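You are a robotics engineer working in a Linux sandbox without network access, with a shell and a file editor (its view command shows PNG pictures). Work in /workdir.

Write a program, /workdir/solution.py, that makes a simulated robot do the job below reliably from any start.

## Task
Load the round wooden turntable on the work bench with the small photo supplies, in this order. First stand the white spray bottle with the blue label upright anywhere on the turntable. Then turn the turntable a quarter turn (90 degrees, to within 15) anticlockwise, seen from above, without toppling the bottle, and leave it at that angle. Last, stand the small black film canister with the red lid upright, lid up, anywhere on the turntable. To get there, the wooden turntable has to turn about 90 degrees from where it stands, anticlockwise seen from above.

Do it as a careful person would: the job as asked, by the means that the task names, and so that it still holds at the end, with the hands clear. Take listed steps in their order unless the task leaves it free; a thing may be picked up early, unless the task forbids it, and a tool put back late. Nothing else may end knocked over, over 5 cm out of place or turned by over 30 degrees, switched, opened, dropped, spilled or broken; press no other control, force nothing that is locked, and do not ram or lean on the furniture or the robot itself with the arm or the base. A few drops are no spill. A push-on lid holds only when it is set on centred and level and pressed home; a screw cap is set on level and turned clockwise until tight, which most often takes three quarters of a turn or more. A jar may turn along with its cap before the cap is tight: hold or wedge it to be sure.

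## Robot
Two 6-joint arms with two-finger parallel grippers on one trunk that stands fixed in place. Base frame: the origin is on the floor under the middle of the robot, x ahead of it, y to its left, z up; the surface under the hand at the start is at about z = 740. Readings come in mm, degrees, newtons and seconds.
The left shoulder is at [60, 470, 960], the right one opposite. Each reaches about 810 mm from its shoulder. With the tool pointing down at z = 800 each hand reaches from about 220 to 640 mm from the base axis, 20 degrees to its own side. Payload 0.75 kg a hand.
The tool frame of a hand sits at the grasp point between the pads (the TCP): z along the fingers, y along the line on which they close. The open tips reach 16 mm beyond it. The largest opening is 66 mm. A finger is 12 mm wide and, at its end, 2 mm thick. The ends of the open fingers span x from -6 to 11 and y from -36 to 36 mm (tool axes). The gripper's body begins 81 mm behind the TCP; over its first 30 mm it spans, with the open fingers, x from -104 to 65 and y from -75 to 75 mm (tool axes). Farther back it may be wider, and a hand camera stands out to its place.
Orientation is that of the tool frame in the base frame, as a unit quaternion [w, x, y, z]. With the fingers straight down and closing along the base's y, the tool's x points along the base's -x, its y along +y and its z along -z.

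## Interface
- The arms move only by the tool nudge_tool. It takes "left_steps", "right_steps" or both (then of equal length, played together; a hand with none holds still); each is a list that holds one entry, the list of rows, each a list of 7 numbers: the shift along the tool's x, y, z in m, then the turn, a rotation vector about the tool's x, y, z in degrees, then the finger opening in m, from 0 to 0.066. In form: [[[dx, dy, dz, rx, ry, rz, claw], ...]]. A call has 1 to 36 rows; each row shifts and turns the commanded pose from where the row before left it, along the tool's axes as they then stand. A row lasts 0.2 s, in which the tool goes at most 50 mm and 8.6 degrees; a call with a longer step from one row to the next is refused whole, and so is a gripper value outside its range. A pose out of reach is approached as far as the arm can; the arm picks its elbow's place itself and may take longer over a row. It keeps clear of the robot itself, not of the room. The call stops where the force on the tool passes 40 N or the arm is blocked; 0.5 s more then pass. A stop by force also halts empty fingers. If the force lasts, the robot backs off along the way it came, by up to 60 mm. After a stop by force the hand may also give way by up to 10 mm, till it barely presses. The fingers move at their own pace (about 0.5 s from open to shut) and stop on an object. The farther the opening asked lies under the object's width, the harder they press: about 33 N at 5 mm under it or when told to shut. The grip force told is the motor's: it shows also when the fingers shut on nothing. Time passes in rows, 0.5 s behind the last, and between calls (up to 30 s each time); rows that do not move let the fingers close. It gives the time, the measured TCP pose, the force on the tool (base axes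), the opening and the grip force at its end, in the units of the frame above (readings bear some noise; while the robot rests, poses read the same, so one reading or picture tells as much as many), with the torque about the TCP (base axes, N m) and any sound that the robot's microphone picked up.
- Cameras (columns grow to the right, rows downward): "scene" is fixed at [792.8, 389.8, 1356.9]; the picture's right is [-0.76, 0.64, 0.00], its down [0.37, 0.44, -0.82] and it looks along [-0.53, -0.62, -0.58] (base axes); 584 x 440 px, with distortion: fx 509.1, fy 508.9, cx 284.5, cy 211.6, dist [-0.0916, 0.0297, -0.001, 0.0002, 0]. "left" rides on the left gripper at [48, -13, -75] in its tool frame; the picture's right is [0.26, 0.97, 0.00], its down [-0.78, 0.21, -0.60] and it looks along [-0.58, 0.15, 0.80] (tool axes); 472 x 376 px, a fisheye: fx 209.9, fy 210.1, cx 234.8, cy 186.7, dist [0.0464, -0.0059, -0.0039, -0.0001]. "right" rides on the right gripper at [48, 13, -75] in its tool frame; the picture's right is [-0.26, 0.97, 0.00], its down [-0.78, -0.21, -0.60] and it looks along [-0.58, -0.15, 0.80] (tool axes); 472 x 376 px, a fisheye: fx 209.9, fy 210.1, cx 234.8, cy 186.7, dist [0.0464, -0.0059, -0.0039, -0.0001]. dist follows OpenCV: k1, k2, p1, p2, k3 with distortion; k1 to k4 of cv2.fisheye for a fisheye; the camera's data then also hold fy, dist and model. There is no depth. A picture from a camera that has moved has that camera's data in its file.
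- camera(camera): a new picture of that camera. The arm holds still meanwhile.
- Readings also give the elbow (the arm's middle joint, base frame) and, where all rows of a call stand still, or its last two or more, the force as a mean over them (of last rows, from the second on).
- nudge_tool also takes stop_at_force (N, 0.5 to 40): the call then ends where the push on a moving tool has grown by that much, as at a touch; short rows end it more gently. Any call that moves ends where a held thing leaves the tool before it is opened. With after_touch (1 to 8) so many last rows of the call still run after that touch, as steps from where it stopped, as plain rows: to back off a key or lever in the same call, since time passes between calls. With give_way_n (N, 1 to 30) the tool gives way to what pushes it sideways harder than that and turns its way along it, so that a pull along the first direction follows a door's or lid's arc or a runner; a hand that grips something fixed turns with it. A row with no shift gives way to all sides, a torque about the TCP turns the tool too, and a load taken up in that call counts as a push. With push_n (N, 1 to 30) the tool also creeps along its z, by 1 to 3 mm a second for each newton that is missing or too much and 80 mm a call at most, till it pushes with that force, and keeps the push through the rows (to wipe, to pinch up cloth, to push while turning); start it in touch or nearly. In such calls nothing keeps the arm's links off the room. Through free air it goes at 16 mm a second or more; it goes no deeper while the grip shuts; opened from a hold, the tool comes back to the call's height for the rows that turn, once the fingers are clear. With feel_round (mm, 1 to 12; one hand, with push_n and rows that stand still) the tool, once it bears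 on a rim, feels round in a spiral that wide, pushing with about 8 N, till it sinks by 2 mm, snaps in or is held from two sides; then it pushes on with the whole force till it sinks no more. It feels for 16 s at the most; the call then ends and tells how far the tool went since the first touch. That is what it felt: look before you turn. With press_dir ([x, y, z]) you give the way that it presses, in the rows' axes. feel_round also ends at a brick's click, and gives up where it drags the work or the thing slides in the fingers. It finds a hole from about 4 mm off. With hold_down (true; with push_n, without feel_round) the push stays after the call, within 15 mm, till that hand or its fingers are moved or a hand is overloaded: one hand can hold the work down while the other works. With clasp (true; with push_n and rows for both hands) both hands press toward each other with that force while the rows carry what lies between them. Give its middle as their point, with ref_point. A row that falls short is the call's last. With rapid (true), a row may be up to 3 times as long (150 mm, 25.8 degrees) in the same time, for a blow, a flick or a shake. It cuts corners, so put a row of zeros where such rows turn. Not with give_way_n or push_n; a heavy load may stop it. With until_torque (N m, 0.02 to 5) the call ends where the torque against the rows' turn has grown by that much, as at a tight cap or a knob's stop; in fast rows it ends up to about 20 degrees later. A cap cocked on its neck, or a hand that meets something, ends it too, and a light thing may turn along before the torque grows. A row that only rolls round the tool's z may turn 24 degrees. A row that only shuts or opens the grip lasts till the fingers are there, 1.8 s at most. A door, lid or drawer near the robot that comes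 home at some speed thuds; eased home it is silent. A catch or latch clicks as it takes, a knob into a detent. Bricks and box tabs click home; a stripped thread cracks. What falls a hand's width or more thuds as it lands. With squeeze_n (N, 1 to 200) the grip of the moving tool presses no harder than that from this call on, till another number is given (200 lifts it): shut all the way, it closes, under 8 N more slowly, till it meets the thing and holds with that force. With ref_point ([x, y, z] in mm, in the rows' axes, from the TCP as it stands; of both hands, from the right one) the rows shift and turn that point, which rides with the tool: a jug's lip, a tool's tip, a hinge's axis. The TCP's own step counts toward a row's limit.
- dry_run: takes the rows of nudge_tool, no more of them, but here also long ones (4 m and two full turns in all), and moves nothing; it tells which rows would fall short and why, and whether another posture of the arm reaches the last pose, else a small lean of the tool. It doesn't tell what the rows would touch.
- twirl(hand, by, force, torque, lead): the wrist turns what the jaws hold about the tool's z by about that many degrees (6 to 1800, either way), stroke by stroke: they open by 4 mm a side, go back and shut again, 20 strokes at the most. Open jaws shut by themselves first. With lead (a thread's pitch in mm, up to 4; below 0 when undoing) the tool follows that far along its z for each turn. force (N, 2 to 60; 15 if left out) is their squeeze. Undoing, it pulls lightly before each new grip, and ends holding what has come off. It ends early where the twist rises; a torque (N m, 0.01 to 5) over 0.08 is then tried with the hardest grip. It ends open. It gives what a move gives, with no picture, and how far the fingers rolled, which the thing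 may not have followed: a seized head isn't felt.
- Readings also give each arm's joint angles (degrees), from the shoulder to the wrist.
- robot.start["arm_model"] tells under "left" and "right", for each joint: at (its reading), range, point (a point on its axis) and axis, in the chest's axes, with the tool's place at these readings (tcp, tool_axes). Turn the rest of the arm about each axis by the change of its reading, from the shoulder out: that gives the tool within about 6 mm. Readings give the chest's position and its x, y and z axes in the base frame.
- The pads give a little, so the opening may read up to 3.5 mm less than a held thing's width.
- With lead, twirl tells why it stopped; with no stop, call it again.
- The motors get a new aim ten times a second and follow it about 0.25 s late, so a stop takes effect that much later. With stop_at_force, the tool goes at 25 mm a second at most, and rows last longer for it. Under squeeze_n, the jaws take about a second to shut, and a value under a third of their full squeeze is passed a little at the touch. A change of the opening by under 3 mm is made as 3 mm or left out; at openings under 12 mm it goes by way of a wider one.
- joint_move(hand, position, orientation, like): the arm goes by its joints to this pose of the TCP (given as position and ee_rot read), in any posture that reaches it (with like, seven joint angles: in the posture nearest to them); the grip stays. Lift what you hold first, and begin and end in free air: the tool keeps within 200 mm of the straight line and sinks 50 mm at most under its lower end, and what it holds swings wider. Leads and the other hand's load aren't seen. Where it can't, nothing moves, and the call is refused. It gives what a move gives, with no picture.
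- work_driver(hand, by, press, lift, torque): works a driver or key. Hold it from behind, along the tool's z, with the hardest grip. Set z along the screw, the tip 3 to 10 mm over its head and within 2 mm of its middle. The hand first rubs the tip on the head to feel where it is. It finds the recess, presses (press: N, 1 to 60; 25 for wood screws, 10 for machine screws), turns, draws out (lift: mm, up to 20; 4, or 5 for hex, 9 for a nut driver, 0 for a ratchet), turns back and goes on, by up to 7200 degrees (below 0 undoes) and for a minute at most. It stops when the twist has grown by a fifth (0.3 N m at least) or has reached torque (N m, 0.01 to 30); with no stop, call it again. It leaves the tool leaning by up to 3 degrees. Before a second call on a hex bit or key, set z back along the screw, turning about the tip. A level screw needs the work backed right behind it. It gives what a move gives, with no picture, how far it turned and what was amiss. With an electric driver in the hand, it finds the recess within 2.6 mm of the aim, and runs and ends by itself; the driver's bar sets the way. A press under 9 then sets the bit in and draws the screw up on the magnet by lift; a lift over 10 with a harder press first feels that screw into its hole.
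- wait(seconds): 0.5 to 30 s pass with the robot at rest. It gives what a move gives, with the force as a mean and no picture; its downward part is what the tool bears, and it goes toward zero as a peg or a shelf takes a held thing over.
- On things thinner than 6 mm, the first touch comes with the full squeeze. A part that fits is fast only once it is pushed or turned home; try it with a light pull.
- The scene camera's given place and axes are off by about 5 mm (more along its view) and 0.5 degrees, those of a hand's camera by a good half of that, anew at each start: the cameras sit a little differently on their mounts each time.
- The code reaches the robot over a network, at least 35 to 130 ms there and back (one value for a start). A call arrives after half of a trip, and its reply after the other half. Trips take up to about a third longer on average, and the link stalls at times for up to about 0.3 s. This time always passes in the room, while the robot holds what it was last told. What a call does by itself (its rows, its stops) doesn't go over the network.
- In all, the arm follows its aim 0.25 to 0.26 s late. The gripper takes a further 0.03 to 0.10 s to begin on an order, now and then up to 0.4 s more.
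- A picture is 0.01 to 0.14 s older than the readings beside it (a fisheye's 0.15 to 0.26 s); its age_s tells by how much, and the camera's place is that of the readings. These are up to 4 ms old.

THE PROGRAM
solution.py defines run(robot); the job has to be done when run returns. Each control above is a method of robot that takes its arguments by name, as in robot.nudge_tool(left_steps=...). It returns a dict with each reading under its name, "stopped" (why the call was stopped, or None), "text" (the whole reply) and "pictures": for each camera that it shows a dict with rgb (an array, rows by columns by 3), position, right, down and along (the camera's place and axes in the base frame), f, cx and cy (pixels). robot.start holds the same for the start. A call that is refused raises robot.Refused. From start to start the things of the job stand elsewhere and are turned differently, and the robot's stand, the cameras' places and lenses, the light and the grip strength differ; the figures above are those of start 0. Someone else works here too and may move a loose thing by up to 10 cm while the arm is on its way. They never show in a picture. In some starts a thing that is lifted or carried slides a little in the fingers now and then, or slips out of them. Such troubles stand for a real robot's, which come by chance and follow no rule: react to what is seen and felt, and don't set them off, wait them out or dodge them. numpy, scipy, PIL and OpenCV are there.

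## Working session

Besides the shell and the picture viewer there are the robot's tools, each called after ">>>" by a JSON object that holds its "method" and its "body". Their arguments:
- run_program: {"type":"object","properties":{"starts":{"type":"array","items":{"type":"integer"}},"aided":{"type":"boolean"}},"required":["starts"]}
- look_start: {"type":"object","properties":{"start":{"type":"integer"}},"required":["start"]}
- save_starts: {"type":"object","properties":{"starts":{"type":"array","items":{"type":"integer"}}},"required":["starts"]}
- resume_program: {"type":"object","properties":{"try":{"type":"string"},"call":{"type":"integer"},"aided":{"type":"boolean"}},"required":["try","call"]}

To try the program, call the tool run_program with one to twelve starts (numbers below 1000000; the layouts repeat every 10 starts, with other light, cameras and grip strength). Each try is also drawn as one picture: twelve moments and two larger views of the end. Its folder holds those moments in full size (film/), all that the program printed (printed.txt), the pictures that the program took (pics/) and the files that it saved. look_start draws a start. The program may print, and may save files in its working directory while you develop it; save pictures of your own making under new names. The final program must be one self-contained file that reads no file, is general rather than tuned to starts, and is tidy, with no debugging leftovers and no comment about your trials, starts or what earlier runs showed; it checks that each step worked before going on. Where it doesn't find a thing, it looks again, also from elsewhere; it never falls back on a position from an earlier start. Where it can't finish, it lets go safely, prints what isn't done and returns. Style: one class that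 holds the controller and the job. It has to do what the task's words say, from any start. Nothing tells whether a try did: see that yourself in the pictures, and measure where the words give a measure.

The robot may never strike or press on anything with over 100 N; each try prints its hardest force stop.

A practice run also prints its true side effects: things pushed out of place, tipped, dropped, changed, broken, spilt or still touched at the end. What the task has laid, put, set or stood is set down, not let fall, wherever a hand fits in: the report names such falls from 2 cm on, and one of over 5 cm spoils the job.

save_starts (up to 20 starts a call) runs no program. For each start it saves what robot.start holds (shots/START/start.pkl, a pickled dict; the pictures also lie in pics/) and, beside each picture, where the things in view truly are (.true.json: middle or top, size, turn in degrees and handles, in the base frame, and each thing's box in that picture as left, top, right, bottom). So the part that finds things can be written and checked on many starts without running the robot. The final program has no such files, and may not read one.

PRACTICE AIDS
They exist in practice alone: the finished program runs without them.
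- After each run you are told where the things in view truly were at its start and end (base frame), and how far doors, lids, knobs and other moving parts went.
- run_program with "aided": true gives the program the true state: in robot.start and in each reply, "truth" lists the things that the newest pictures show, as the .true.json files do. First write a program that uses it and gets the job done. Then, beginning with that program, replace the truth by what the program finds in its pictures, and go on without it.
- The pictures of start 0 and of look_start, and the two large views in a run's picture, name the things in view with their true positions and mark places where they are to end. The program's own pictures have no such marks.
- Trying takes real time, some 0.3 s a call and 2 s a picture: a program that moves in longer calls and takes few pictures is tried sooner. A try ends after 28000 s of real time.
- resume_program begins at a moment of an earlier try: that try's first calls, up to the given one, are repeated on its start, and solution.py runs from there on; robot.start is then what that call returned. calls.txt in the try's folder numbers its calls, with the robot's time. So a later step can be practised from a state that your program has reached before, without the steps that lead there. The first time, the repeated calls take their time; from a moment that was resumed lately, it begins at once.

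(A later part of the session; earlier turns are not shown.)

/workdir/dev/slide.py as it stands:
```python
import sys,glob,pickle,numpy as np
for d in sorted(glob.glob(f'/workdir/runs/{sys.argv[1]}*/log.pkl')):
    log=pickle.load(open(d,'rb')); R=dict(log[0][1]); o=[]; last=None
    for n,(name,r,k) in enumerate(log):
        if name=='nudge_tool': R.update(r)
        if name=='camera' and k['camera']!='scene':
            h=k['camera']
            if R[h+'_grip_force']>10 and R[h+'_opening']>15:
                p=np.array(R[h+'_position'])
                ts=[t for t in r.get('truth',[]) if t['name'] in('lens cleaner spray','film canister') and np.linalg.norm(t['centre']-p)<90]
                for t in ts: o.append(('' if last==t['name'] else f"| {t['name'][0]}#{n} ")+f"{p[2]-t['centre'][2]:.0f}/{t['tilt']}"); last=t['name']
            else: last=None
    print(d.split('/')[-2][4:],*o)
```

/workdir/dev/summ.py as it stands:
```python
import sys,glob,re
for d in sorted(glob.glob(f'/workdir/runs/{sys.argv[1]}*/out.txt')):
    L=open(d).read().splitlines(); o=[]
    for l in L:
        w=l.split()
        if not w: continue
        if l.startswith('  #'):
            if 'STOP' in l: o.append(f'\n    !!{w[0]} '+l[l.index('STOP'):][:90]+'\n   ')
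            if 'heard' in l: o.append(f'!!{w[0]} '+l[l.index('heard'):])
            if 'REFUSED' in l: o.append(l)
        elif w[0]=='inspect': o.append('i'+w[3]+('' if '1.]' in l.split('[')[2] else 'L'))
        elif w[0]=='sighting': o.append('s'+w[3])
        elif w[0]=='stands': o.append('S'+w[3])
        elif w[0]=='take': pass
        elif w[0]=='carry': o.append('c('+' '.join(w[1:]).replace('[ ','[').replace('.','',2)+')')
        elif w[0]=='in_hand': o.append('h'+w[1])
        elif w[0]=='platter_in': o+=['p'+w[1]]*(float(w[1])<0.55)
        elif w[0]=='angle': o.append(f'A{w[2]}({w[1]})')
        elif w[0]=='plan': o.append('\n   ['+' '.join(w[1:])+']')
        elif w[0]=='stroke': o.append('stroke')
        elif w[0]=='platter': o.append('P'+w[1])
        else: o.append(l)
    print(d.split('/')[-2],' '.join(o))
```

>>> {"method": "run_program", "body": {"starts": [100,101,102,103,104,105,106,107,108,109,113,119], "aided": true}}

```text
start 100: the program ran to its end; ended at 164 s after 106 calls; force stops 0; side effects: none; picture: runs/014_start100/film.png
truly, at the start (base frame, mm): lens cleaner spray middle [661.0, -131.0, 801.0], turned -32.0 degrees; turntable platter top [477.0, -265.0, 773.0], turned -135.0 degrees; wooden turntable middle [477.0, -265.0, 763.0], turned to -0.0 degrees (shut 0.0, open 360.0); film canister middle [261.0, -489.0, 765.0], turned -135.0 degrees; wide-angle lens front cap middle [318.0, -646.0, 841.0], turned -115.0 degrees; film canister lid middle [261.0, -489.0, 791.0], turned -135.0 degrees; wide-angle lens focus ring middle [318.0, -646.0, 804.0], turned to 0.0 degrees (shut 0.0, open 120.0); wide-angle lens middle [318.0, -646.0, 792.0], turned -115.0 degrees; clear uv filter middle [488.0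, -566.0, 743.0], turned -125.0 degrees; rear lens cap middle [318.0, -646.0, 747.0], turned -115.0 degrees; reportage lens front cap middle [334.0, -758.0, 829.0], turned -127.0 degrees; left cupboard door middle [610.0, -766.0, 990.0], turned to 0.0 degrees (shut 0.0, open 125.0); lens cleaner pump head middle [661.0, -131.0, 875.0], slid to -0.0 (shut 0.0, open 5.0); reportage lens focus ring middle [334.0, -758.0, 799.0], turned to 0.0 degrees (shut 0.0, open 120.0); reportage lens middle [334.0, -758.0, 786.0], turned -127.0 degrees; ultra-wide lens front cap middle [219.0, -742.0, 799.0], turned -160.0 degrees
truly, at the end (base frame, mm): lens cleaner spray middle [492.0, -294.0, 834.0], turned 81.0 degrees; turntable platter top [477.0, -265.0, 773.0], turned -47.0 degrees; wooden turntable middle [477.0, -265.0, 763.0], turned to 88.2 degrees (shut 0.0, open 360.0); film canister middle [386.0, -222.0, 798.0], turned -128.0 degrees; lens cleaner pump head middle [492.0, -294.0, 908.0], slid to -0.0 (shut 0.0, open 5.0); film canister lid middle [386.0, -222.0, 824.0], turned -128.0 degrees; wide-angle lens front cap middle [318.0, -646.0, 841.0], turned -115.0 degrees; wide-angle lens focus switch middle [328.0, -611.0, 778.0], slid to 0.0 (shut 0.0, open 5.0); wide-angle lens focus ring middle [318.0, -646.0, 804.0], turned to 0.0 degrees (shut 0.0, open 120.0); wide-angle lens middle [318.0, -646.0, 792.0], turned -115.0 degrees; clear uv filter middle [488.0, -566.0, 743.0], turned -125.0 degrees; rear lens cap middle [318.0, -646.0, 747.0], turned -115.0 degrees; reportage lens front cap middle [334.0, -758.0, 829.0], turned -127.0 degrees; reportage lens focus ring middle [334.0, -758.0, 799.0], turned to 0.0 degrees (shut 0.0, open 120.0); ultra-wide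 lens front cap middle [219.0, -742.0, 799.0], turned -160.0 degrees; reportage lens middle [334.0, -758.0, 786.0], turned -127.0 degrees
truly, parts that move: wooden turntable turns from 0 (shut) to 360 (open) degrees: -0 at the start, -0 to 90 on the way, 88.2 at the end; wide-angle lens focus ring turns from 0 (shut) to 120 (open) degrees: 0 at the start, 0 to 0 on the way, 0 at the end; left cupboard door turns from 0 (shut) to 125 (open) degrees: 0 at the start, 0 to 0 on the way, 0 at the end; lens cleaner pump head slides from 0 (shut) to 5 (open) mm: -0 at the start, -0 to -0 on the way, -0 at the end; reportage lens focus ring turns from 0 (shut) to 120 (open) degrees: 0 at the start, 0 to 0 on the way, 0 at the end; grey filter case lid turns from 0 (shut) to 125 (open) degrees: -0 at the start, -0 to -0 on the way, -0 at the end; ultra-wide lens focus ring turns from 0 (shut) to 120 (open) degrees: 0 at the start, 0 to 0 on the way, 0 at the end; ultra-wide lens aperture ring turns from 0 (shut) to 51 (open) degrees: 0 at the start, 0 to 0 on the way, 0 at the end

start 101: the program ran to its end; ended at 216 s after 167 calls; force stops 0; side effects: none; picture: runs/014_start101/film.png
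truly, at the start (base frame, mm): lens cleaner spray middle [655.0, -112.0, 801.0], turned 24.0 degrees; turntable platter top [477.0, -194.0, 773.0], turned -135.0 degrees; wooden turntable middle [477.0, -195.0, 763.0], turned to -0.0 degrees (shut 0.0, open 360.0); film canister middle [327.0, -352.0, 765.0], turned -135.0 degrees; film canister lid middle [327.0, -352.0, 791.0], turned -135.0 degrees; wide-angle lens front cap middle [318.0, -576.0, 841.0], turned -115.0 degrees; wide-angle lens focus ring middle [318.0, -576.0, 804.0], turned to 0.0 degrees (shut 0.0, open 120.0); clear uv filter middle [488.0, -495.0, 743.0], turned -125.0 degrees; wide-angle lens middle [318.0, -576.0, 792.0], turned -115.0 degrees; rear lens cap middle [318.0, -576.0, 747.0], turned -115.0 degrees; lens cleaner pump head middle [655.0, -112.0, 875.0], slid to -0.0 (shut 0.0, open 5.0); grey filter case lid middle [643.0, -487.0, 756.0], turned to -0.0 degrees (shut 0.0, open 125.0); reportage lens front cap middle [334.0, -687.0, 829.0], turned -127.0 degrees; grey filter case middle [643.0, -487.0, 747.0], turned -141.0 degrees; dark nd filter middle [580.0, -573.0, 743.0], turned -155.0 degrees; reportage lens focus ring middle [334.0, -687.0, 799.0], turned to 0.0 degrees (shut 0.0, open 120.0)
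truly, at the end (base frame, mm): lens cleaner spray middle [486.0, -211.0, 834.0], turned 32.0 degrees; turntable platter top [477.0, -194.0, 773.0], turned -46.0 degrees; wooden turntable middle [477.0, -194.0, 763.0], turned to 89.4 degrees (shut 0.0, open 360.0); film canister middle [379.0, -274.0, 798.0], turned -143.0 degrees; film canister lid middle [379.0, -274.0, 824.0], turned -143.0 degrees; wide-angle lens front cap middle [318.0, -576.0, 841.0], turned -115.0 degrees; lens cleaner pump head middle [486.0, -211.0, 908.0], slid to -0.0 (shut 0.0, open 5.0); wide-angle lens focus ring middle [318.0, -576.0, 804.0], turned to 0.0 degrees (shut 0.0, open 120.0); wide-angle lens focus switch middle [328.0, -540.0, 778.0], slid to 0.0 (shut 0.0, open 5.0); wide-angle lens middle [318.0, -576.0, 792.0], turned -115.0 degrees; rear lens cap middle [318.0, -576.0, 747.0], turned -115.0 degrees; clear uv filter middle [488.0, -495.0, 743.0], turned -125.0 degrees; reportage lens front cap middle [334.0, -687.0, 829.0], turned -127.0 degrees; reportage lens focus ring middle [334.0, -687.0, 799.0], turned to 0.0 degrees (shut 0.0, open 120.0); ultra-wide lens front cap middle [219.0, -672.0, 799.0], turned -160.0 degrees; reportage lens middle [334.0, -687.0, 786.0], turned -127.0 degrees
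truly, parts that move: wooden turntable turns from 0 (shut) to 360 (open) degrees: -0 at the start, -2.3 to 89.5 on the way, 89.4 at the end; wide-angle lens focus ring turns from 0 (shut) to 120 (open) degrees: 0 at the start, 0 to 0 on the way, 0 at the end; lens cleaner pump head slides from 0 (shut) to 5 (open) mm: -0 at the start, -0 to -0 on the way, -0 at the end; grey filter case lid turns from 0 (shut) to 125 (open) degrees: -0 at the start, -0 to -0 on the way, -0 at the end; reportage lens focus ring turns from 0 (shut) to 120 (open) degrees: 0 at the start, 0 to 0 on the way, 0 at the end; ultra-wide lens focus ring turns from 0 (shut) to 120 (open) degrees: 0 at the start, 0 to 0 on the way, 0 at the end; left cupboard door turns from 0 (shut) to 125 (open) degrees: 0 at the start, 0 to 0 on the way, 0 at the end; wide-angle lens focus switch slides from 0 (shut) to 5 (open) mm: 0 at the start, 0 to 0 on the way, 0 at the end

start 102: the program ran to its end; ended at 128 s after 96 calls; force stops 0; side effects: none; picture: runs/014_start102/film.png
truly, at the start (base frame, mm): lens cleaner spray middle [592.0, 420.0, 801.0], turned -170.0 degrees; turntable platter top [575.0, 150.0, 773.0], turned -90.0 degrees; wooden turntable middle [575.0, 150.0, 763.0], turned to -0.0 degrees (shut 0.0, open 360.0); film canister middle [580.0, -155.0, 765.0], turned -90.0 degrees; lens cleaner pump head middle [592.0, 420.0, 875.0], slid to -0.0 (shut 0.0, open 5.0); dust brush middle [550.0, 600.0, 756.0], turned -90.0 degrees; film canister lid middle [580.0, -155.0, 791.0], turned -90.0 degrees
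truly, at the end (base frame, mm): lens cleaner spray middle [601.0, 144.0, 834.0], turned -123.0 degrees; turntable platter top [575.0, 150.0, 773.0], turned -5.0 degrees; wooden turntable middle [575.0, 150.0, 763.0], turned to 84.8 degrees (shut 0.0, open 360.0); film canister middle [528.0, 53.0, 798.0], turned -55.0 degrees; lens cleaner pump head middle [601.0, 144.0, 908.0], slid to -0.0 (shut 0.0, open 5.0); dust brush middle [550.0, 600.0, 756.0], turned -90.0 degrees; film canister lid middle [528.0, 53.0, 824.0], turned -55.0 degrees
truly, parts that move: wooden turntable turns from 0 (shut) to 360 (open) degrees: -0 at the start, -1 to 85.2 on the way, 84.8 at the end; lens cleaner pump head slides from 0 (shut) to 5 (open) mm: -0 at the start, -0 to -0 on the way, -0 at the end; grey filter case lid turns from 0 (shut) to 125 (open) degrees: -0 at the start, -0 to -0 on the way, -0 at the end; wide-angle lens focus ring turns from 0 (shut) to 120 (open) degrees: 0 at the start, 0 to 0 on the way, 0 at the end; ultra-wide lens focus ring turns from 0 (shut) to 120 (open) degrees: 0 at the start, 0 to 0 on the way, 0 at the end; ultra-wide lens aperture ring turns from 0 (shut) to 51 (open) degrees: 0 at the start, 0 to 0 on the way, 0 at the end; reportage lens focus ring turns from 0 (shut) to 120 (open) degrees: 0 at the start, 0 to 0 on the way, 0 at the end; wide-angle lens focus switch slides from 0 (shut) to 5 (open) mm: 0 at the start, 0 to 0 on the way, 0 at the end

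start 103: the program ran to its end; ended at 146 s after 97 calls; force stops 0; side effects: none; picture: runs/014_start103/film.png
truly, at the start (base frame, mm): lens cleaner spray middle [346.0, 307.0, 801.0], turned 81.0 degrees; turntable platter top [548.0, -18.0, 773.0], turned -45.0 degrees; wooden turntable middle [548.0, -18.0, 763.0], turned to -0.0 degrees (shut 0.0, open 360.0); film canister middle [684.0, -147.0, 765.0], turned -45.0 degrees; lens cleaner pump head middle [346.0, 307.0, 875.0], slid to -0.0 (shut 0.0, open 5.0); dust brush middle [212.0, 283.0, 756.0], turned -45.0 degrees; lens cloth middle [542.0, 327.0, 743.0], its own corners [[417.0, 314.0, 744.0], [555.0, 202.0, 743.0], [668.0, 340.0, 745.0], [529.0, 454.0, 743.0]], 100% lying open; film canister lid middle [684.0, -147.0, 791.0], turned -45.0 degrees
truly, at the end (base frame, mm): lens cleaner spray middle [542.0, -42.0, 834.0], turned -170.0 degrees; turntable platter top [548.0, -18.0, 773.0], turned 43.0 degrees; wooden turntable middle [548.0, -18.0, 763.0], turned to 88.1 degrees (shut 0.0, open 360.0); film canister middle [504.0, -114.0, 798.0], turned -25.0 degrees; drying dish middle [375.0, 474.0, 761.0], turned -45.0 degrees; dust brush middle [212.0, 283.0, 756.0], turned -45.0 degrees; silica gel jar lid middle [502.0, 615.0, 840.0], turned -30.0 degrees; lens cloth middle [542.0, 327.0, 743.0], its own corners [[417.0, 314.0, 744.0], [555.0, 202.0, 743.0], [668.0, 340.0, 745.0], [529.0, 454.0, 743.0]], 100% lying open; silica gel jar middle [502.0, 615.0, 792.0], turned -30.0 degrees; film canister lid middle [504.0, -114.0, 824.0], turned -25.0 degrees; lens cleaner pump head middle [542.0, -42.0, 908.0], slid to -0.0 (shut 0.0, open 5.0)
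truly, parts that move: wooden turntable turns from 0 (shut) to 360 (open) degrees: -0 at the start, -0.9 to 88.2 on the way, 88.1 at the end; lens cleaner pump head slides from 0 (shut) to 5 (open) mm: -0 at the start, -0 to -0 on the way, -0 at the end; grey filter case lid turns from 0 (shut) to 125 (open) degrees: -0 at the start, -0 to -0 on the way, -0 at the end; wide-angle lens focus ring turns from 0 (shut) to 120 (open) degrees: 0 at the start, 0 to 0 on the way, 0 at the end; wide-angle lens focus switch slides from 0 (shut) to 5 (open) mm: 0 at the start, 0 to 0 on the way, 0 at the end

start 104: the program ran to its end; ended at 138 s after 111 calls; force stops 0; side effects: none; picture: runs/014_start104/film.png
truly, at the start (base frame, mm): lens cleaner spray middle [628.0, 420.0, 801.0], turned 126.0 degrees; turntable platter top [525.0, 50.0, 773.0], turned -90.0 degrees; wooden turntable middle [525.0, 50.0, 763.0], turned to -0.0 degrees (shut 0.0, open 360.0); film canister middle [590.0, -200.0, 765.0], turned -90.0 degrees; lens cleaner pump head middle [628.0, 420.0, 875.0], slid to -0.0 (shut 0.0, open 5.0); dust brush middle [500.0, 500.0, 756.0], turned -90.0 degrees; film canister lid middle [590.0, -200.0, 791.0], turned -90.0 degrees; lens cloth middle [765.0, 298.0, 743.0], its own corners [[667.0, 377.0, 744.0], [685.0, 200.0, 743.0], [863.0, 218.0, 745.0], [845.0, 396.0, 743.0]], 100% lying open; drying dish middle [750.0, 520.0, 761.0], turned -90.0 degrees
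truly, at the end (base frame, mm): lens cleaner spray middle [551.0, 45.0, 834.0], turned 174.0 degrees; turntable platter top [525.0, 50.0, 773.0], turned -1.0 degrees; wooden turntable middle [525.0, 50.0, 763.0], turned to 89.4 degrees (shut 0.0, open 360.0); film canister middle [463.0, -19.0, 798.0], turned -69.0 degrees; dust brush middle [500.0, 500.0, 756.0], turned -90.0 degrees; wide-angle lens front cap middle [682.0, -332.0, 841.0], turned -70.0 degrees; wide-angle lens focus ring middle [682.0, -332.0, 804.0], turned to 0.0 degrees (shut 0.0, open 120.0); ultra-wide lens front cap middle [680.0, -470.0, 799.0], turned -115.0 degrees; wide-angle lens middle [682.0, -332.0, 792.0], turned -70.0 degrees; ultra-wide lens focus ring middle [680.0, -470.0, 787.0], turned to 0.0 degrees (shut 0.0, open 120.0); lens cleaner pump head middle [551.0, 45.0, 908.0], slid to -0.0 (shut 0.0, open 5.0); ultra-wide lens middle [680.0, -470.0, 771.0], turned -115.0 degrees; ultra-wide lens aperture ring middle [680.0, -470.0, 760.0], turned to 0.0 degrees (shut 0.0, open 51.0); film canister lid middle [463.0, -19.0, 824.0], turned -69.0 degrees
truly, parts that move: wooden turntable turns from 0 (shut) to 360 (open) degrees: -0 at the start, -0 to 89.4 on the way, 89.4 at the end; lens cleaner pump head slides from 0 (shut) to 5 (open) mm: -0 at the start, -0 to -0 on the way, -0 at the end; wide-angle lens focus ring turns from 0 (shut) to 120 (open) degrees: 0 at the start, 0 to 0 on the way, 0 at the end; grey filter case lid turns from 0 (shut) to 125 (open) degrees: -0 at the start, -0 to -0 on the way, -0 at the end; reportage lens focus ring turns from 0 (shut) to 120 (open) degrees: 0 at the start, 0 to 0 on the way, 0 at the end; ultra-wide lens focus ring turns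 from 0 (shut) to 120 (open) degrees: 0 at the start, 0 to 0 on the way, 0 at the end; wide-angle lens focus switch slides from 0 (shut) to 5 (open) mm: 0 at the start, 0 to 0 on the way, 0 at the end; ultra-wide lens aperture ring turns from 0 (shut) to 51 (open) degrees: 0 at the start, 0 to 0 on the way, 0 at the end

start 105: the program ran to its end; ended at 127 s after 98 calls; force stops 0; side effects: none; picture: runs/014_start105/film.png
truly, at the start (base frame, mm): lens cleaner spray middle [479.0, 327.0, 801.0], turned -69.0 degrees; turntable platter top [525.0, 100.0, 773.0], turned -90.0 degrees; wooden turntable middle [525.0, 100.0, 763.0], turned to -0.0 degrees (shut 0.0, open 360.0); film canister middle [502.0, -150.0, 765.0], turned -90.0 degrees; lens cleaner pump head middle [479.0, 327.0, 875.0], slid to -0.0 (shut 0.0, open 5.0); film canister lid middle [502.0, -150.0, 791.0], turned -90.0 degrees; dust brush middle [500.0, 550.0, 756.0], turned -90.0 degrees; wide-angle lens front cap middle [682.0, -282.0, 841.0], turned -70.0 degrees; wide-angle lens focus ring middle [682.0, -282.0, 804.0], turned to 0.0 degrees (shut 0.0, open 120.0)
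truly, at the end (base frame, mm): lens cleaner spray middle [546.0, 100.0, 834.0], turned -3.0 degrees; turntable platter top [525.0, 100.0, 773.0], turned -4.0 degrees; wooden turntable middle [525.0, 100.0, 763.0], turned to 86.4 degrees (shut 0.0, open 360.0); film canister middle [455.0, 47.0, 798.0], turned -65.0 degrees; dust brush middle [500.0, 550.0, 756.0], turned -90.0 degrees; lens cleaner pump head middle [546.0, 100.0, 908.0], slid to -0.0 (shut 0.0, open 5.0); wide-angle lens front cap middle [682.0, -282.0, 841.0], turned -70.0 degrees; ultra-wide lens front cap middle [680.0, -420.0, 799.0], turned -115.0 degrees; ultra-wide lens focus ring middle [680.0, -420.0, 787.0], turned to 0.0 degrees (shut 0.0, open 120.0); film canister lid middle [455.0, 47.0, 824.0], turned -65.0 degrees; wide-angle lens focus ring middle [682.0, -282.0, 804.0], turned to 0.0 degrees (shut 0.0, open 120.0); ultra-wide lens middle [680.0, -420.0, 771.0], turned -115.0 degrees; wide-angle lens middle [682.0, -282.0, 792.0], turned -70.0 degrees; ultra-wide lens aperture ring middle [680.0, -420.0, 760.0], turned to 0.0 degrees (shut 0.0, open 51.0); rear lens cap middle [680.0, -420.0, 747.0], turned -115.0 degrees
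truly, parts that move: wooden turntable turns from 0 (shut) to 360 (open) degrees: -0 at the start, -0.7 to 87.4 on the way, 86.4 at the end; lens cleaner pump head slides from 0 (shut) to 5 (open) mm: -0 at the start, -0 to -0 on the way, -0 at the end; wide-angle lens focus ring turns from 0 (shut) to 120 (open) degrees: 0 at the start, 0 to 0 on the way, 0 at the end; grey filter case lid turns from 0 (shut) to 125 (open) degrees: -0 at the start, -0 to -0 on the way, -0 at the end; reportage lens focus ring turns from 0 (shut) to 120 (open) degrees: 0 at the start, 0 to 0 on the way, 0 at the end; ultra-wide lens focus ring turns from 0 (shut) to 120 (open) degrees: 0 at the start, 0 to 0 on the way, 0 at the end; ultra-wide lens aperture ring turns from 0 (shut) to 51 (open) degrees: 0 at the start, 0 to 0 on the way, 0 at the end

start 106: the program ran to its end; ended at 120 s after 96 calls; force stops 0; side effects: none; picture: runs/014_start106/film.png
truly, at the start (base frame, mm): lens cleaner spray middle [613.0, -49.0, 801.0], turned -53.0 degrees; turntable platter top [477.0, -265.0, 773.0], turned -135.0 degrees; wooden turntable middle [477.0, -265.0, 763.0], turned to -0.0 degrees (shut 0.0, open 360.0); film canister middle [363.0, -505.0, 765.0], turned -135.0 degrees; film canister lid middle [363.0, -505.0, 791.0], turned -135.0 degrees; wide-angle lens front cap middle [318.0, -646.0, 841.0], turned -115.0 degrees; clear uv filter middle [488.0, -566.0, 743.0], turned -125.0 degrees; lens cleaner pump head middle [613.0, -49.0, 875.0], slid to -0.0 (shut 0.0, open 5.0); wide-angle lens focus ring middle [318.0, -646.0, 804.0], turned to 0.0 degrees (shut 0.0, open 120.0); wide-angle lens middle [318.0, -646.0, 792.0], turned -115.0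 degrees
truly, at the end (base frame, mm): lens cleaner spray middle [490.0, -291.0, 834.0], turned -9.0 degrees; turntable platter top [477.0, -265.0, 773.0], turned -49.0 degrees; wooden turntable middle [477.0, -265.0, 763.0], turned to 86.0 degrees (shut 0.0, open 360.0); film canister middle [381.0, -299.0, 798.0], turned -106.0 degrees; lens cleaner pump head middle [490.0, -291.0, 908.0], slid to -0.0 (shut 0.0, open 5.0); film canister lid middle [381.0, -299.0, 824.0], turned -106.0 degrees; wide-angle lens front cap middle [318.0, -646.0, 841.0], turned -115.0 degrees; wide-angle lens focus switch middle [328.0, -611.0, 778.0], slid to 0.0 (shut 0.0, open 5.0); wide-angle lens focus ring middle [318.0, -646.0, 804.0], turned to 0.0 degrees (shut 0.0, open 120.0); wide-angle lens middle [318.0, -646.0, 792.0], turned -115.0 degrees; clear uv filter middle [488.0, -566.0, 743.0], turned -125.0 degrees; rear lens cap middle [318.0, -646.0, 747.0], turned -115.0 degrees; reportage lens front cap middle [334.0, -758.0, 829.0], turned -127.0 degrees; reportage lens focus ring middle [334.0, -758.0, 799.0], turned to 0.0 degrees (shut 0.0, open 120.0); ultra-wide lens front cap middle [219.0, -742.0, 799.0], turned -160.0 degrees; reportage lens middle [334.0, -758.0, 786.0], turned -127.0 degrees
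truly, parts that move: wooden turntable turns from 0 (shut) to 360 (open) degrees: -0 at the start, -1.4 to 86.6 on the way, 86 at the end; lens cleaner pump head slides from 0 (shut) to 5 (open) mm: -0 at the start, -0 to -0 on the way, -0 at the end; wide-angle lens focus ring turns from 0 (shut) to 120 (open) degrees: 0 at the start, 0 to 0 on the way, 0 at the end; grey filter case lid turns from 0 (shut) to 125 (open) degrees: -0 at the start, -0 to -0 on the way, -0 at the end; reportage lens focus ring turns from 0 (shut) to 120 (open) degrees: 0 at the start, 0 to 0 on the way, 0 at the end; ultra-wide lens focus ring turns from 0 (shut) to 120 (open) degrees: 0 at the start, 0 to 0 on the way, 0 at the end; wide-angle lens focus switch slides from 0 (shut) to 5 (open) mm: 0 at the start, 0 to 0 on the way, 0 at the end

start 107: the program ran to its end; ended at 127 s after 96 calls; force stops 0; side effects: none; picture: runs/014_start107/film.png
truly, at the start (base frame, mm): lens cleaner spray middle [414.0, 458.0, 801.0], turned -73.0 degrees; turntable platter top [525.0, 100.0, 773.0], turned -90.0 degrees; wooden turntable middle [525.0, 100.0, 763.0], turned to -0.0 degrees (shut 0.0, open 360.0); film canister middle [530.0, -97.0, 765.0], turned -90.0 degrees; lens cleaner pump head middle [414.0, 458.0, 875.0], slid to -0.0 (shut 0.0, open 5.0); film canister lid middle [530.0, -97.0, 791.0], turned -90.0 degrees; dust brush middle [500.0, 550.0, 756.0], turned -90.0 degrees; wide-angle lens front cap middle [682.0, -282.0, 841.0], turned -70.0 degrees
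truly, at the end (base frame, mm): lens cleaner spray middle [545.0, 99.0, 834.0], turned 10.0 degrees; turntable platter top [525.0, 100.0, 773.0], turned -2.0 degrees; wooden turntable middle [525.0, 100.0, 763.0], turned to 88.1 degrees (shut 0.0, open 360.0); film canister middle [457.0, 24.0, 798.0], turned -129.0 degrees; dust brush middle [500.0, 550.0, 756.0], turned -90.0 degrees; lens cleaner pump head middle [545.0, 99.0, 908.0], slid to -0.0 (shut 0.0, open 5.0); wide-angle lens front cap middle [682.0, -282.0, 841.0], turned -70.0 degrees; ultra-wide lens front cap middle [680.0, -420.0, 799.0], turned -115.0 degrees; ultra-wide lens focus ring middle [680.0, -420.0, 787.0], turned to 0.0 degrees (shut 0.0, open 120.0); wide-angle lens focus ring middle [682.0, -282.0, 804.0], turned to 0.0 degrees (shut 0.0, open 120.0); ultra-wide lens middle [680.0, -420.0, 771.0], turned -115.0 degrees; wide-angle lens middle [682.0, -282.0, 792.0], turned -70.0 degrees; ultra-wide lens aperture ring middle [680.0, -420.0, 760.0], turned to 0.0 degrees (shut 0.0, open 51.0); film canister lid middle [457.0, 24.0, 824.0], turned -129.0 degrees; rear lens cap middle [680.0, -420.0, 747.0], turned -115.0 degrees
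truly, parts that move: wooden turntable turns from 0 (shut) to 360 (open) degrees: -0 at the start, -0.8 to 88.3 on the way, 88.1 at the end; lens cleaner pump head slides from 0 (shut) to 5 (open) mm: -0 at the start, -0 to -0 on the way, -0 at the end; ultra-wide lens focus ring turns from 0 (shut) to 120 (open) degrees: 0 at the start, 0 to 0 on the way, 0 at the end; wide-angle lens focus ring turns from 0 (shut) to 120 (open) degrees: 0 at the start, 0 to 0 on the way, 0 at the end; ultra-wide lens aperture ring turns from 0 (shut) to 51 (open) degrees: 0 at the start, 0 to 0 on the way, 0 at the end; grey filter case lid turns from 0 (shut) to 125 (open) degrees: -0 at the start, -0 to -0 on the way, -0 at the end; reportage lens focus ring turns from 0 (shut) to 120 (open) degrees: 0 at the start, 0 to 0 on the way, 0 at the end; wide-angle lens focus switch slides from 0 (shut) to 5 (open) mm: 0 at the start, 0 to 0 on the way, 0 at the end

start 108: the program ran to its end; ended at 148 s after 102 calls; force stops 0; side effects: none; picture: runs/014_start108/film.png
truly, at the start (base frame, mm): lens cleaner spray middle [621.0, 424.0, 801.0], turned 78.0 degrees; turntable platter top [525.0, 50.0, 773.0], turned -90.0 degrees; wooden turntable middle [525.0, 50.0, 763.0], turned to -0.0 degrees (shut 0.0, open 360.0); film canister middle [633.0, -200.0, 765.0], turned -90.0 degrees; film canister lid middle [633.0, -200.0, 791.0], turned -90.0 degrees
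truly, at the end (base frame, mm): lens cleaner spray middle [545.0, 44.0, 834.0], turned 147.0 degrees; turntable platter top [525.0, 50.0, 773.0], turned -2.0 degrees; wooden turntable middle [525.0, 50.0, 763.0], turned to 88.5 degrees (shut 0.0, open 360.0); film canister middle [461.0, -27.0, 798.0], turned -67.0 degrees; dust brush middle [500.0, 500.0, 756.0], turned -90.0 degrees; wide-angle lens front cap middle [682.0, -332.0, 841.0], turned -70.0 degrees; wide-angle lens focus ring middle [682.0, -332.0, 804.0], turned to 0.0 degrees (shut 0.0, open 120.0); ultra-wide lens front cap middle [680.0, -470.0, 799.0], turned -115.0 degrees; wide-angle lens middle [682.0, -332.0, 792.0], turned -70.0 degrees; ultra-wide lens focus ring middle [680.0, -470.0, 787.0], turned to 0.0 degrees (shut 0.0, open 120.0); lens cleaner pump head middle [545.0, 44.0, 908.0], slid to -0.0 (shut 0.0, open 5.0); ultra-wide lens middle [680.0, -470.0, 771.0], turned -115.0 degrees; film canister lid middle [461.0, -27.0, 824.0], turned -67.0 degrees; ultra-wide lens aperture ring middle [680.0, -470.0, 760.0], turned to 0.0 degrees (shut 0.0, open 51.0)
truly, parts that move: wooden turntable turns from 0 (shut) to 360 (open) degrees: -0 at the start, -1 to 88.6 on the way, 88.5 at the end; wide-angle lens focus ring turns from 0 (shut) to 120 (open) degrees: 0 at the start, 0 to 0 on the way, 0 at the end; ultra-wide lens focus ring turns from 0 (shut) to 120 (open) degrees: 0 at the start, 0 to 0 on the way, 0 at the end; ultra-wide lens aperture ring turns from 0 (shut) to 51 (open) degrees: 0 at the start, 0 to 0 on the way, 0 at the end; lens cleaner pump head slides from 0 (shut) to 5 (open) mm: -0 at the start, -0 to -0 on the way, -0 at the end; grey filter case lid turns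 from 0 (shut) to 125 (open) degrees: -0 at the start, -0 to -0 on the way, -0 at the end; reportage lens focus ring turns from 0 (shut) to 120 (open) degrees: 0 at the start, 0 to 0 on the way, 0 at the end; wide-angle lens focus switch slides from 0 (shut) to 5 (open) mm: 0 at the start, 0 to 0 on the way, 0 at the end

start 109: the program ran to its end; ended at 124 s after 95 calls; force stops 0; side effects: none; picture: runs/014_start109/film.png
truly, at the start (base frame, mm): lens cleaner spray middle [387.0, 157.0, 801.0], turned 33.0 degrees; turntable platter top [548.0, -18.0, 773.0], turned -45.0 degrees; wooden turntable middle [548.0, -18.0, 763.0], turned to -0.0 degrees (shut 0.0, open 360.0); film canister middle [703.0, -165.0, 765.0], turned -45.0 degrees; lens cleaner pump head middle [387.0, 157.0, 875.0], slid to -0.0 (shut 0.0, open 5.0); dust brush middle [212.0, 283.0, 756.0], turned -45.0 degrees; film canister lid middle [703.0, -165.0, 791.0], turned -45.0 degrees; lens cloth middle [542.0, 327.0, 743.0], its own corners [[417.0, 314.0, 744.0], [555.0, 202.0, 743.0], [668.0, 340.0, 745.0], [529.0, 454.0, 743.0]], 100% lying open
truly, at the end (base frame, mm): lens cleaner spray middle [588.0, -15.0, 834.0], turned 88.0 degrees; turntable platter top [548.0, -18.0, 773.0], turned 41.0 degrees; wooden turntable middle [548.0, -18.0, 763.0], turned to 86.3 degrees (shut 0.0, open 360.0); film canister middle [479.0, -88.0, 798.0], turned -19.0 degrees; drying dish middle [375.0, 474.0, 761.0], turned -45.0 degrees; dust brush middle [212.0, 283.0, 756.0], turned -45.0 degrees; silica gel jar lid middle [502.0, 615.0, 840.0], turned -30.0 degrees; lens cloth middle [542.0, 327.0, 743.0], its own corners [[417.0, 314.0, 744.0],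 [555.0, 202.0, 743.0], [668.0, 340.0, 745.0], [529.0, 454.0, 743.0]], 100% lying open; silica gel jar middle [502.0, 615.0, 792.0], turned -30.0 degrees; film canister lid middle [479.0, -88.0, 824.0], turned -19.0 degrees
truly, parts that move: wooden turntable turns from 0 (shut) to 360 (open) degrees: -0 at the start, -1.1 to 88.2 on the way, 86.3 at the end; lens cleaner pump head slides from 0 (shut) to 5 (open) mm: -0 at the start, -0 to -0 on the way, -0 at the end; grey filter case lid turns from 0 (shut) to 125 (open) degrees: -0 at the start, -0 to -0 on the way, -0 at the end; wide-angle lens focus ring turns from 0 (shut) to 120 (open) degrees: 0 at the start, 0 to 0 on the way, 0 at the end; ultra-wide lens focus ring turns from 0 (shut) to 120 (open) degrees: 0 at the start, 0 to 0 on the way, 0 at the end; reportage lens focus ring turns from 0 (shut) to 120 (open) degrees: 0 at the start, 0 to 0 on the way, 0 at the end; wide-angle lens focus switch slides from 0 (shut) to 5 (open) mm: 0 at the start, 0 to 0 on the way, 0 at the end

start 113: the program ran to its end; ended at 150 s after 100 calls; force stops 0; side effects: none; picture: runs/014_start113/film.png
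truly, at the start (base frame, mm): lens cleaner spray middle [346.0, 307.0, 801.0], turned 81.0 degrees; turntable platter top [548.0, -18.0, 773.0], turned -45.0 degrees; wooden turntable middle [548.0, -18.0, 763.0], turned to -0.0 degrees (shut 0.0, open 360.0); film canister middle [684.0, -147.0, 765.0], turned -45.0 degrees; lens cleaner pump head middle [346.0, 307.0, 875.0], slid to -0.0 (shut 0.0, open 5.0); dust brush middle [212.0, 283.0, 756.0], turned -45.0 degrees; film canister lid middle [684.0, -147.0, 791.0], turned -45.0 degrees
truly, at the end (base frame, mm): lens cleaner spray middle [542.0, -47.0, 834.0], turned 110.0 degrees; turntable platter top [548.0, -18.0, 773.0], turned 44.0 degrees; wooden turntable middle [548.0, -18.0, 763.0], turned to 89.3 degrees (shut 0.0, open 360.0); film canister middle [501.0, -115.0, 798.0], turned -24.0 degrees; drying dish middle [375.0, 474.0, 761.0], turned -45.0 degrees; dust brush middle [212.0, 283.0, 756.0], turned -45.0 degrees; silica gel jar lid middle [502.0, 615.0, 840.0], turned -30.0 degrees; lens cloth middle [542.0, 327.0, 743.0], its own corners [[417.0, 314.0, 744.0], [555.0, 202.0, 743.0], [668.0, 340.0, 745.0], [529.0, 454.0, 743.0]], 100% lying open; silica gel jar middle [502.0, 615.0, 792.0], turned -30.0 degrees; film canister lid middle [501.0, -115.0, 824.0], turned -24.0 degrees; lens cleaner pump head middle [542.0, -47.0, 908.0], slid to -0.0 (shut 0.0, open 5.0)
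truly, parts that move: wooden turntable turns from 0 (shut) to 360 (open) degrees: -0 at the start, -1.5 to 90.6 on the way, 89.3 at the end; lens cleaner pump head slides from 0 (shut) to 5 (open) mm: -0 at the start, -0 to -0 on the way, -0 at the end; grey filter case lid turns from 0 (shut) to 125 (open) degrees: -0 at the start, -0 to -0 on the way, -0 at the end; wide-angle lens focus ring turns from 0 (shut) to 120 (open) degrees: 0 at the start, 0 to 0 on the way, 0 at the end; wide-angle lens focus switch slides from 0 (shut) to 5 (open) mm: 0 at the start, 0 to 0 on the way, 0 at the end

start 119: the program ran to its end; ended at 126 s after 97 calls; force stops 0; side effects: none; picture: runs/014_start119/film.png
truly, at the start (base frame, mm): lens cleaner spray middle [387.0, 157.0, 801.0], turned 33.0 degrees; turntable platter top [548.0, -18.0, 773.0], turned -45.0 degrees; wooden turntable middle [548.0, -18.0, 763.0], turned to -0.0 degrees (shut 0.0, open 360.0); film canister middle [703.0, -165.0, 765.0], turned -45.0 degrees; lens cleaner pump head middle [387.0, 157.0, 875.0], slid to -0.0 (shut 0.0, open 5.0); dust brush middle [212.0, 283.0, 756.0], turned -45.0 degrees; lens cloth middle [542.0, 327.0, 743.0], its own corners [[417.0, 314.0, 744.0], [555.0, 202.0, 743.0], [668.0, 340.0, 745.0], [529.0, 454.0, 743.0]], 100% lying open; film canister lid middle [703.0, -165.0, 791.0], turned -45.0 degrees; drying dish middle [375.0, 474.0, 761.0], turned -45.0 degrees
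truly, at the end (base frame, mm): lens cleaner spray middle [589.0, -17.0, 834.0], turned 89.0 degrees; turntable platter top [548.0, -18.0, 773.0], turned 42.0 degrees; wooden turntable middle [548.0, -18.0, 763.0], turned to 87.4 degrees (shut 0.0, open 360.0); film canister middle [481.0, -86.0, 798.0], turned -18.0 degrees; drying dish middle [375.0, 474.0, 761.0], turned -45.0 degrees; dust brush middle [212.0, 283.0, 756.0], turned -45.0 degrees; silica gel jar lid middle [502.0, 615.0, 840.0], turned -30.0 degrees; lens cloth middle [542.0, 327.0, 743.0], its own corners [[417.0, 314.0, 744.0], [555.0, 202.0, 743.0], [668.0, 340.0, 745.0], [529.0, 454.0, 743.0]], 100% lying open; silica gel jar middle [502.0, 615.0, 792.0], turned -30.0 degrees; film canister lid middle [481.0, -86.0, 824.0], turned -18.0 degrees
truly, parts that move: wooden turntable turns from 0 (shut) to 360 (open) degrees: -0 at the start, -1.7 to 89.9 on the way, 87.4 at the end; lens cleaner pump head slides from 0 (shut) to 5 (open) mm: -0 at the start, -0 to -0 on the way, -0 at the end; grey filter case lid turns from 0 (shut) to 125 (open) degrees: -0 at the start, -0 to -0 on the way, -0 at the end; wide-angle lens focus ring turns from 0 (shut) to 120 (open) degrees: 0 at the start, 0 to 0 on the way, 0 at the end; ultra-wide lens focus ring turns from 0 (shut) to 120 (open) degrees: 0 at the start, 0 to 0 on the way, 0 at the end; reportage lens focus ring turns from 0 (shut) to 120 (open) degrees: 0 at the start, 0 to 0 on the way, 0 at the end; wide-angle lens focus switch slides from 0 (shut) to 5 (open) mm: 0 at the start, 0 to 0 on the way, 0 at the end
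```

```bash
cd /workdir && export OMP_NUM_THREADS=1 OPENBLAS_NUM_THREADS=1; cp dev/ctl.py dev/ctl_v3.py; cp dev/vis.py dev/vis_v3.py; python3 dev/slide.py 014; python3 dev/summ.py 014 | tr -s ' '
```

```text
start100 | l#17 11/0 11/2 12/2 11/2 10/0 | f#85 32/0 33/2 34/2 34/1
start101 | l#15 1/0 1/2 1/2 -1/3 -2/2 -2/2 3/19 3/19 | l#67 7/90 7/93 7/93 -8/7 -8/7 | f#140 15/0 16/1 15/1 14/2 14/2
start102 | l#17 -5/0 -5/2 -5/2 -5/0 -5/1 | f#73 4/2 6/4 6/5 10/4 10/4
start103 | l#16 -0/0 -1/2 -2/2 4/5 4/4 | f#73 28/1 28/2 28/2 | l#79 25/0 | f#79 29/2 | l#87 -8/0 | f#87 29/0
start104 | l#15 26/1 26/3 26/3 27/2 27/2 | f#86 8/0 9/2 8/2 8/2 8/2
start105 | l#15 0/0 -1/2 -1/1 -3/2 -3/2 | f#70 4/0 4/2 4/2 4/1 3/2
start106 | l#18 -2/0 -2/2 -3/2 -2/1 -1/2 | f#70 4/0 2/0 2/0 3/1 3/0
start107 | l#17 11/1 11/2 12/2 14/2 14/2 | f#71 11/0 10/2 12/2 10/2 10/2
start108 | l#15 4/0 3/2 4/2 4/0 3/0 | f#76 7/1 7/2 7/3 8/2 8/1
start109 | l#17 -2/1 20/2 21/2 20/4 19/6 | f#68 20/0 21/2 21/3 17/1 17/1
start113 | l#17 6/0 7/2 8/2 4/3 3/3 | f#75 26/0 26/2 26/2 | l#81 26/0 | f#81 26/2 | l#90 -10/0 | f#90 26/0
start119 | l#16 -1/0 -1/2 -1/3 -3/1 -4/0 | f#70 23/1 24/2 24/3 21/2 20/2
014_start100 s0.76 
 [right 40 0 66 66.0 2.3] i0.79 i0.74 i0.69 h0.60/38/65 c([-15 -26] 29 24 0.8) h0.62/38/64 h0.61/38/64 h0.65/38/64 i0.58 i0.48L A1.5(0.87) stroke A84.0(0.84) stroke A90.0(0.85) S i0.81 s0.85 
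 [right 0 10 52 66.0 11.0] i0.88 i0.92 i0.91 h0.84/-1/50 c([-85 47] -30 24 3.6) h0.86/-2/49 h0.87/-2/49 i0.73 A88.0(0.76) S i0.82 S i0.78 Done.
014_start101 s0.76 
 [right 40 0 66 66.0 2.2] i0.7 i0.71 i0.64 h0.49/48/56 c([-12 -28] -29 24 0.9) h0.56/38/75 h0.53/39/75 h0.56/19/121 c([-12 -28] 0 24 0.0) h0.56/21/123 h0.57/20/122 h0.58/20/122 i0.61 i0.84L S i0.42 i0.78L i0.41 i0.78L i0.42 i0.86L i0.48 i0.86L i0.26 i0.87L s0.76 
 [right 80 0 58 66.0 6.8] i0.43 i0.84L i0.84L i0.84L h0.78/83/59 c([-12 -28] -89 24 2.3) h0.80/83/58 h0.78/84/58 h0.62/84/63 i0.55 i0.49L A0.0(0.82) stroke A82.0(0.77) stroke A89.5(0.77) S i0.81 s0.84 
 [right 30 40 34 66.0 3.4] i0.81 i0.82 i0.83 h0.69/25/29 c([-79 -83] 30 24 1.5) h0.73/24/29 h0.72/24/28 h0.74/25/29 i0.71 A89.0(0.74) S i0.81 S i0.81 i0.81 i0.76 Done.
014_start102 s0.68 
 [left 45 -20 58 66.0 2.8] i0.77 i0.77 i0.78 h0.70/44/57 c([8 -29] -29 24 0.8) h0.70/44/56 h0.68/45/56 h0.74/44/56 i0.71 A0.5(0.82) stroke A85.0(0.83) S i0.61 i0.18L s0.76 
 [right 45 -20 34 66.0 5.4] i0.9 i0.91 i0.89 h0.80/47/32 c([-29 -104] 0 24 3.3) h0.81/46/31 h0.79/47/32 h0.77/46/31 i0.82 A85.0(0.76) S i0.64 i0.23L S i0.69 Done.
014_start103 s0.73 
 [left 40 -40 66 66.0 5.7] i0.69 i0.77 i0.76 h0.61/44/64 c([-31 0] 0 24 2.6) h0.61/43/65 h0.63/43/65 h0.61/44/65 i0.81 A0.0(0.85) stroke A87.5(0.8) S i0.7 s0.61 
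 [right 65 20 52 66.0 20.7] i0.86 i0.9 i0.91 h0.85/63/49 c([-40 -94] 29 24 4.8) h0.84/63/48 h0.86/63/49 h0.82/63/49 i0.88 A88.5(0.72) S i0.73 S i0.68 Done.
014_start104 s0.8 
 [left 30 0 82 66.0 2.6] i0.84 i0.82 i0.73 h0.74/29/81 c([3 -30] 0 24 0.0) h0.72/29/81 h0.73/29/80 h0.66/29/81 i0.8 A2.5(0.73) stroke A84.5(0.69) stroke A89.5(0.71) S i0.81 s0.8 
 [right 30 0 34 66.0 0.0] i0.92 i0.92 i0.89 h0.73/25/31 c([-63 -71] 0 24 0.0) h0.75/26/32 h0.79/25/31 h0.74/26/32 i0.81 A89.0(0.6) S i0.81 S i0.77 Done.
014_start105 s0.71 
 [left 45 -30 58 66.0 3.2] i0.77 i0.74 i0.76 h0.68/43/57 c([6 -29] -30 24 0.8) h0.66/44/55 h0.67/44/56 h0.73/43/57 i0.77 A1.0(0.77) stroke A86.5(0.73) S i0.78 s0.79 
 [right 30 -10 34 66.0 0.7] i0.89 i0.91 i0.9 h0.74/27/33 c([-59 -75] 0 24 0.0) h0.77/29/32 h0.75/31/32 h0.72/32/33 i0.75 A86.5(0.61) S i0.8 S i0.7 Done.
014_start106 s0.78 
 [right 40 0 66 66.0 2.2] i0.8 i0.73 i0.68 h0.67/41/61 c([-15 -26] -30 24 2.0) h0.64/40/60 h0.64/40/60 h0.71/40/60 i0.88 A0.0(0.84) stroke A86.5(0.79) S i0.75 s0.83 
 [right 30 -30 34 66.0 2.4] i0.84 i0.87 i0.86 h0.72/28/29 c([-85 -42] -30 24 1.5) h0.82/28/28 h0.81/27/29 h0.78/28/29 i0.76 A86.0(0.72) S i0.76 S i0.72 Done.
014_start107 s0.72 
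 [left 35 -30 74 66.0 3.6] i0.79 i0.81 i0.76 h0.69/37/74 c([6 -29] 0 24 0.0) h0.69/35/74 h0.69/37/74 h0.70/35/74 i0.76 A0.0(0.67) stroke A88.5(0.61) S i0.7 s0.8 
 [right 30 50 34 66.0 2.8] i0.74 i0.82 i0.8 h0.78/25/32 c([-60 -74] 0 24 0.0) h0.80/25/32 h0.79/24/32 h0.80/27/33 i0.77 A88.0(0.59) S i0.72 S i0.7 Done.
014_start108 s0.7 
 [left 40 -20 66 66.0 2.6] i0.78 i0.83 i0.82 h0.71/39/64 c([3 -30] 0 24 0.0) h0.71/39/64 h0.72/39/64 h0.70/39/64 i0.79 A0.5(0.68) stroke A88.5(0.64) S i0.45 i0.38L i0.54 i0.37L i0.81 s0.78 
 [right 30 0 34 66.0 0.0] i0.91 i0.89 i0.89 h0.75/29/33 c([-63 -71] 0 24 0.0) h0.78/28/33 h0.79/28/34 h0.77/29/33 i0.81 A88.5(0.54) S i0.57 i0.33L S i0.74 Done.
014_start109 s0.75 
 [right 55 -20 58 66.0 3.6] i0.76 i0.71 i0.79 h0.70/54/56 c([-1 -30] -30 24 2.1) h0.74/45/77 h0.74/44/78 h0.68/48/79 i0.65 A0.0(0.84) stroke A87.0(0.84) S i0.78 s0.74 
 [right 55 20 52 50.0 11.8] i0.89 i0.89 i0.89 h0.82/54/49 c([-69 -65] 29 24 1.5) h0.85/54/48 h0.84/54/48 h0.79/54/48 i0.85 A86.5(0.78) S i0.78 S i0.7 Done.
014_start113 s0.74 
 [left 40 40 66 66.0 5.7] i0.74 i0.81 i0.8 h0.67/40/66 c([-31 0] 0 24 2.2) h0.66/40/65 h0.65/40/65 h0.62/40/65 i0.7 A0.0(0.81) stroke A88.5(0.78) S i0.6 i0.27L s0.64 
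 [right 65 20 52 66.0 24.6] i0.86 i0.87 i0.9 h0.83/63/49 c([-40 -94] 30 24 10.2) h0.83/63/49 h0.83/63/49 h0.80/63/49 i0.86 A89.0(0.73) S i0.58 i0.29L S i0.67 Done.
014_start119 s0.72 
 [right 55 -20 58 66.0 3.4] i0.77 i0.74 i0.76 h0.67/50/57 c([-1 -30] -30 24 1.5) h0.66/50/58 h0.69/54/55 h0.69/54/55 i0.66 A0.0(0.84) stroke A87.5(0.8) S i0.77 s0.73 
 [right 55 20 52 50.0 9.7] i0.9 i0.9 i0.9 h0.85/53/50 c([-69 -65] 30 24 1.3) h0.87/53/49 h0.86/54/49 h0.84/54/49 i0.85 A87.5(0.76) S i0.78 S i0.61 i0.49L Done.
```

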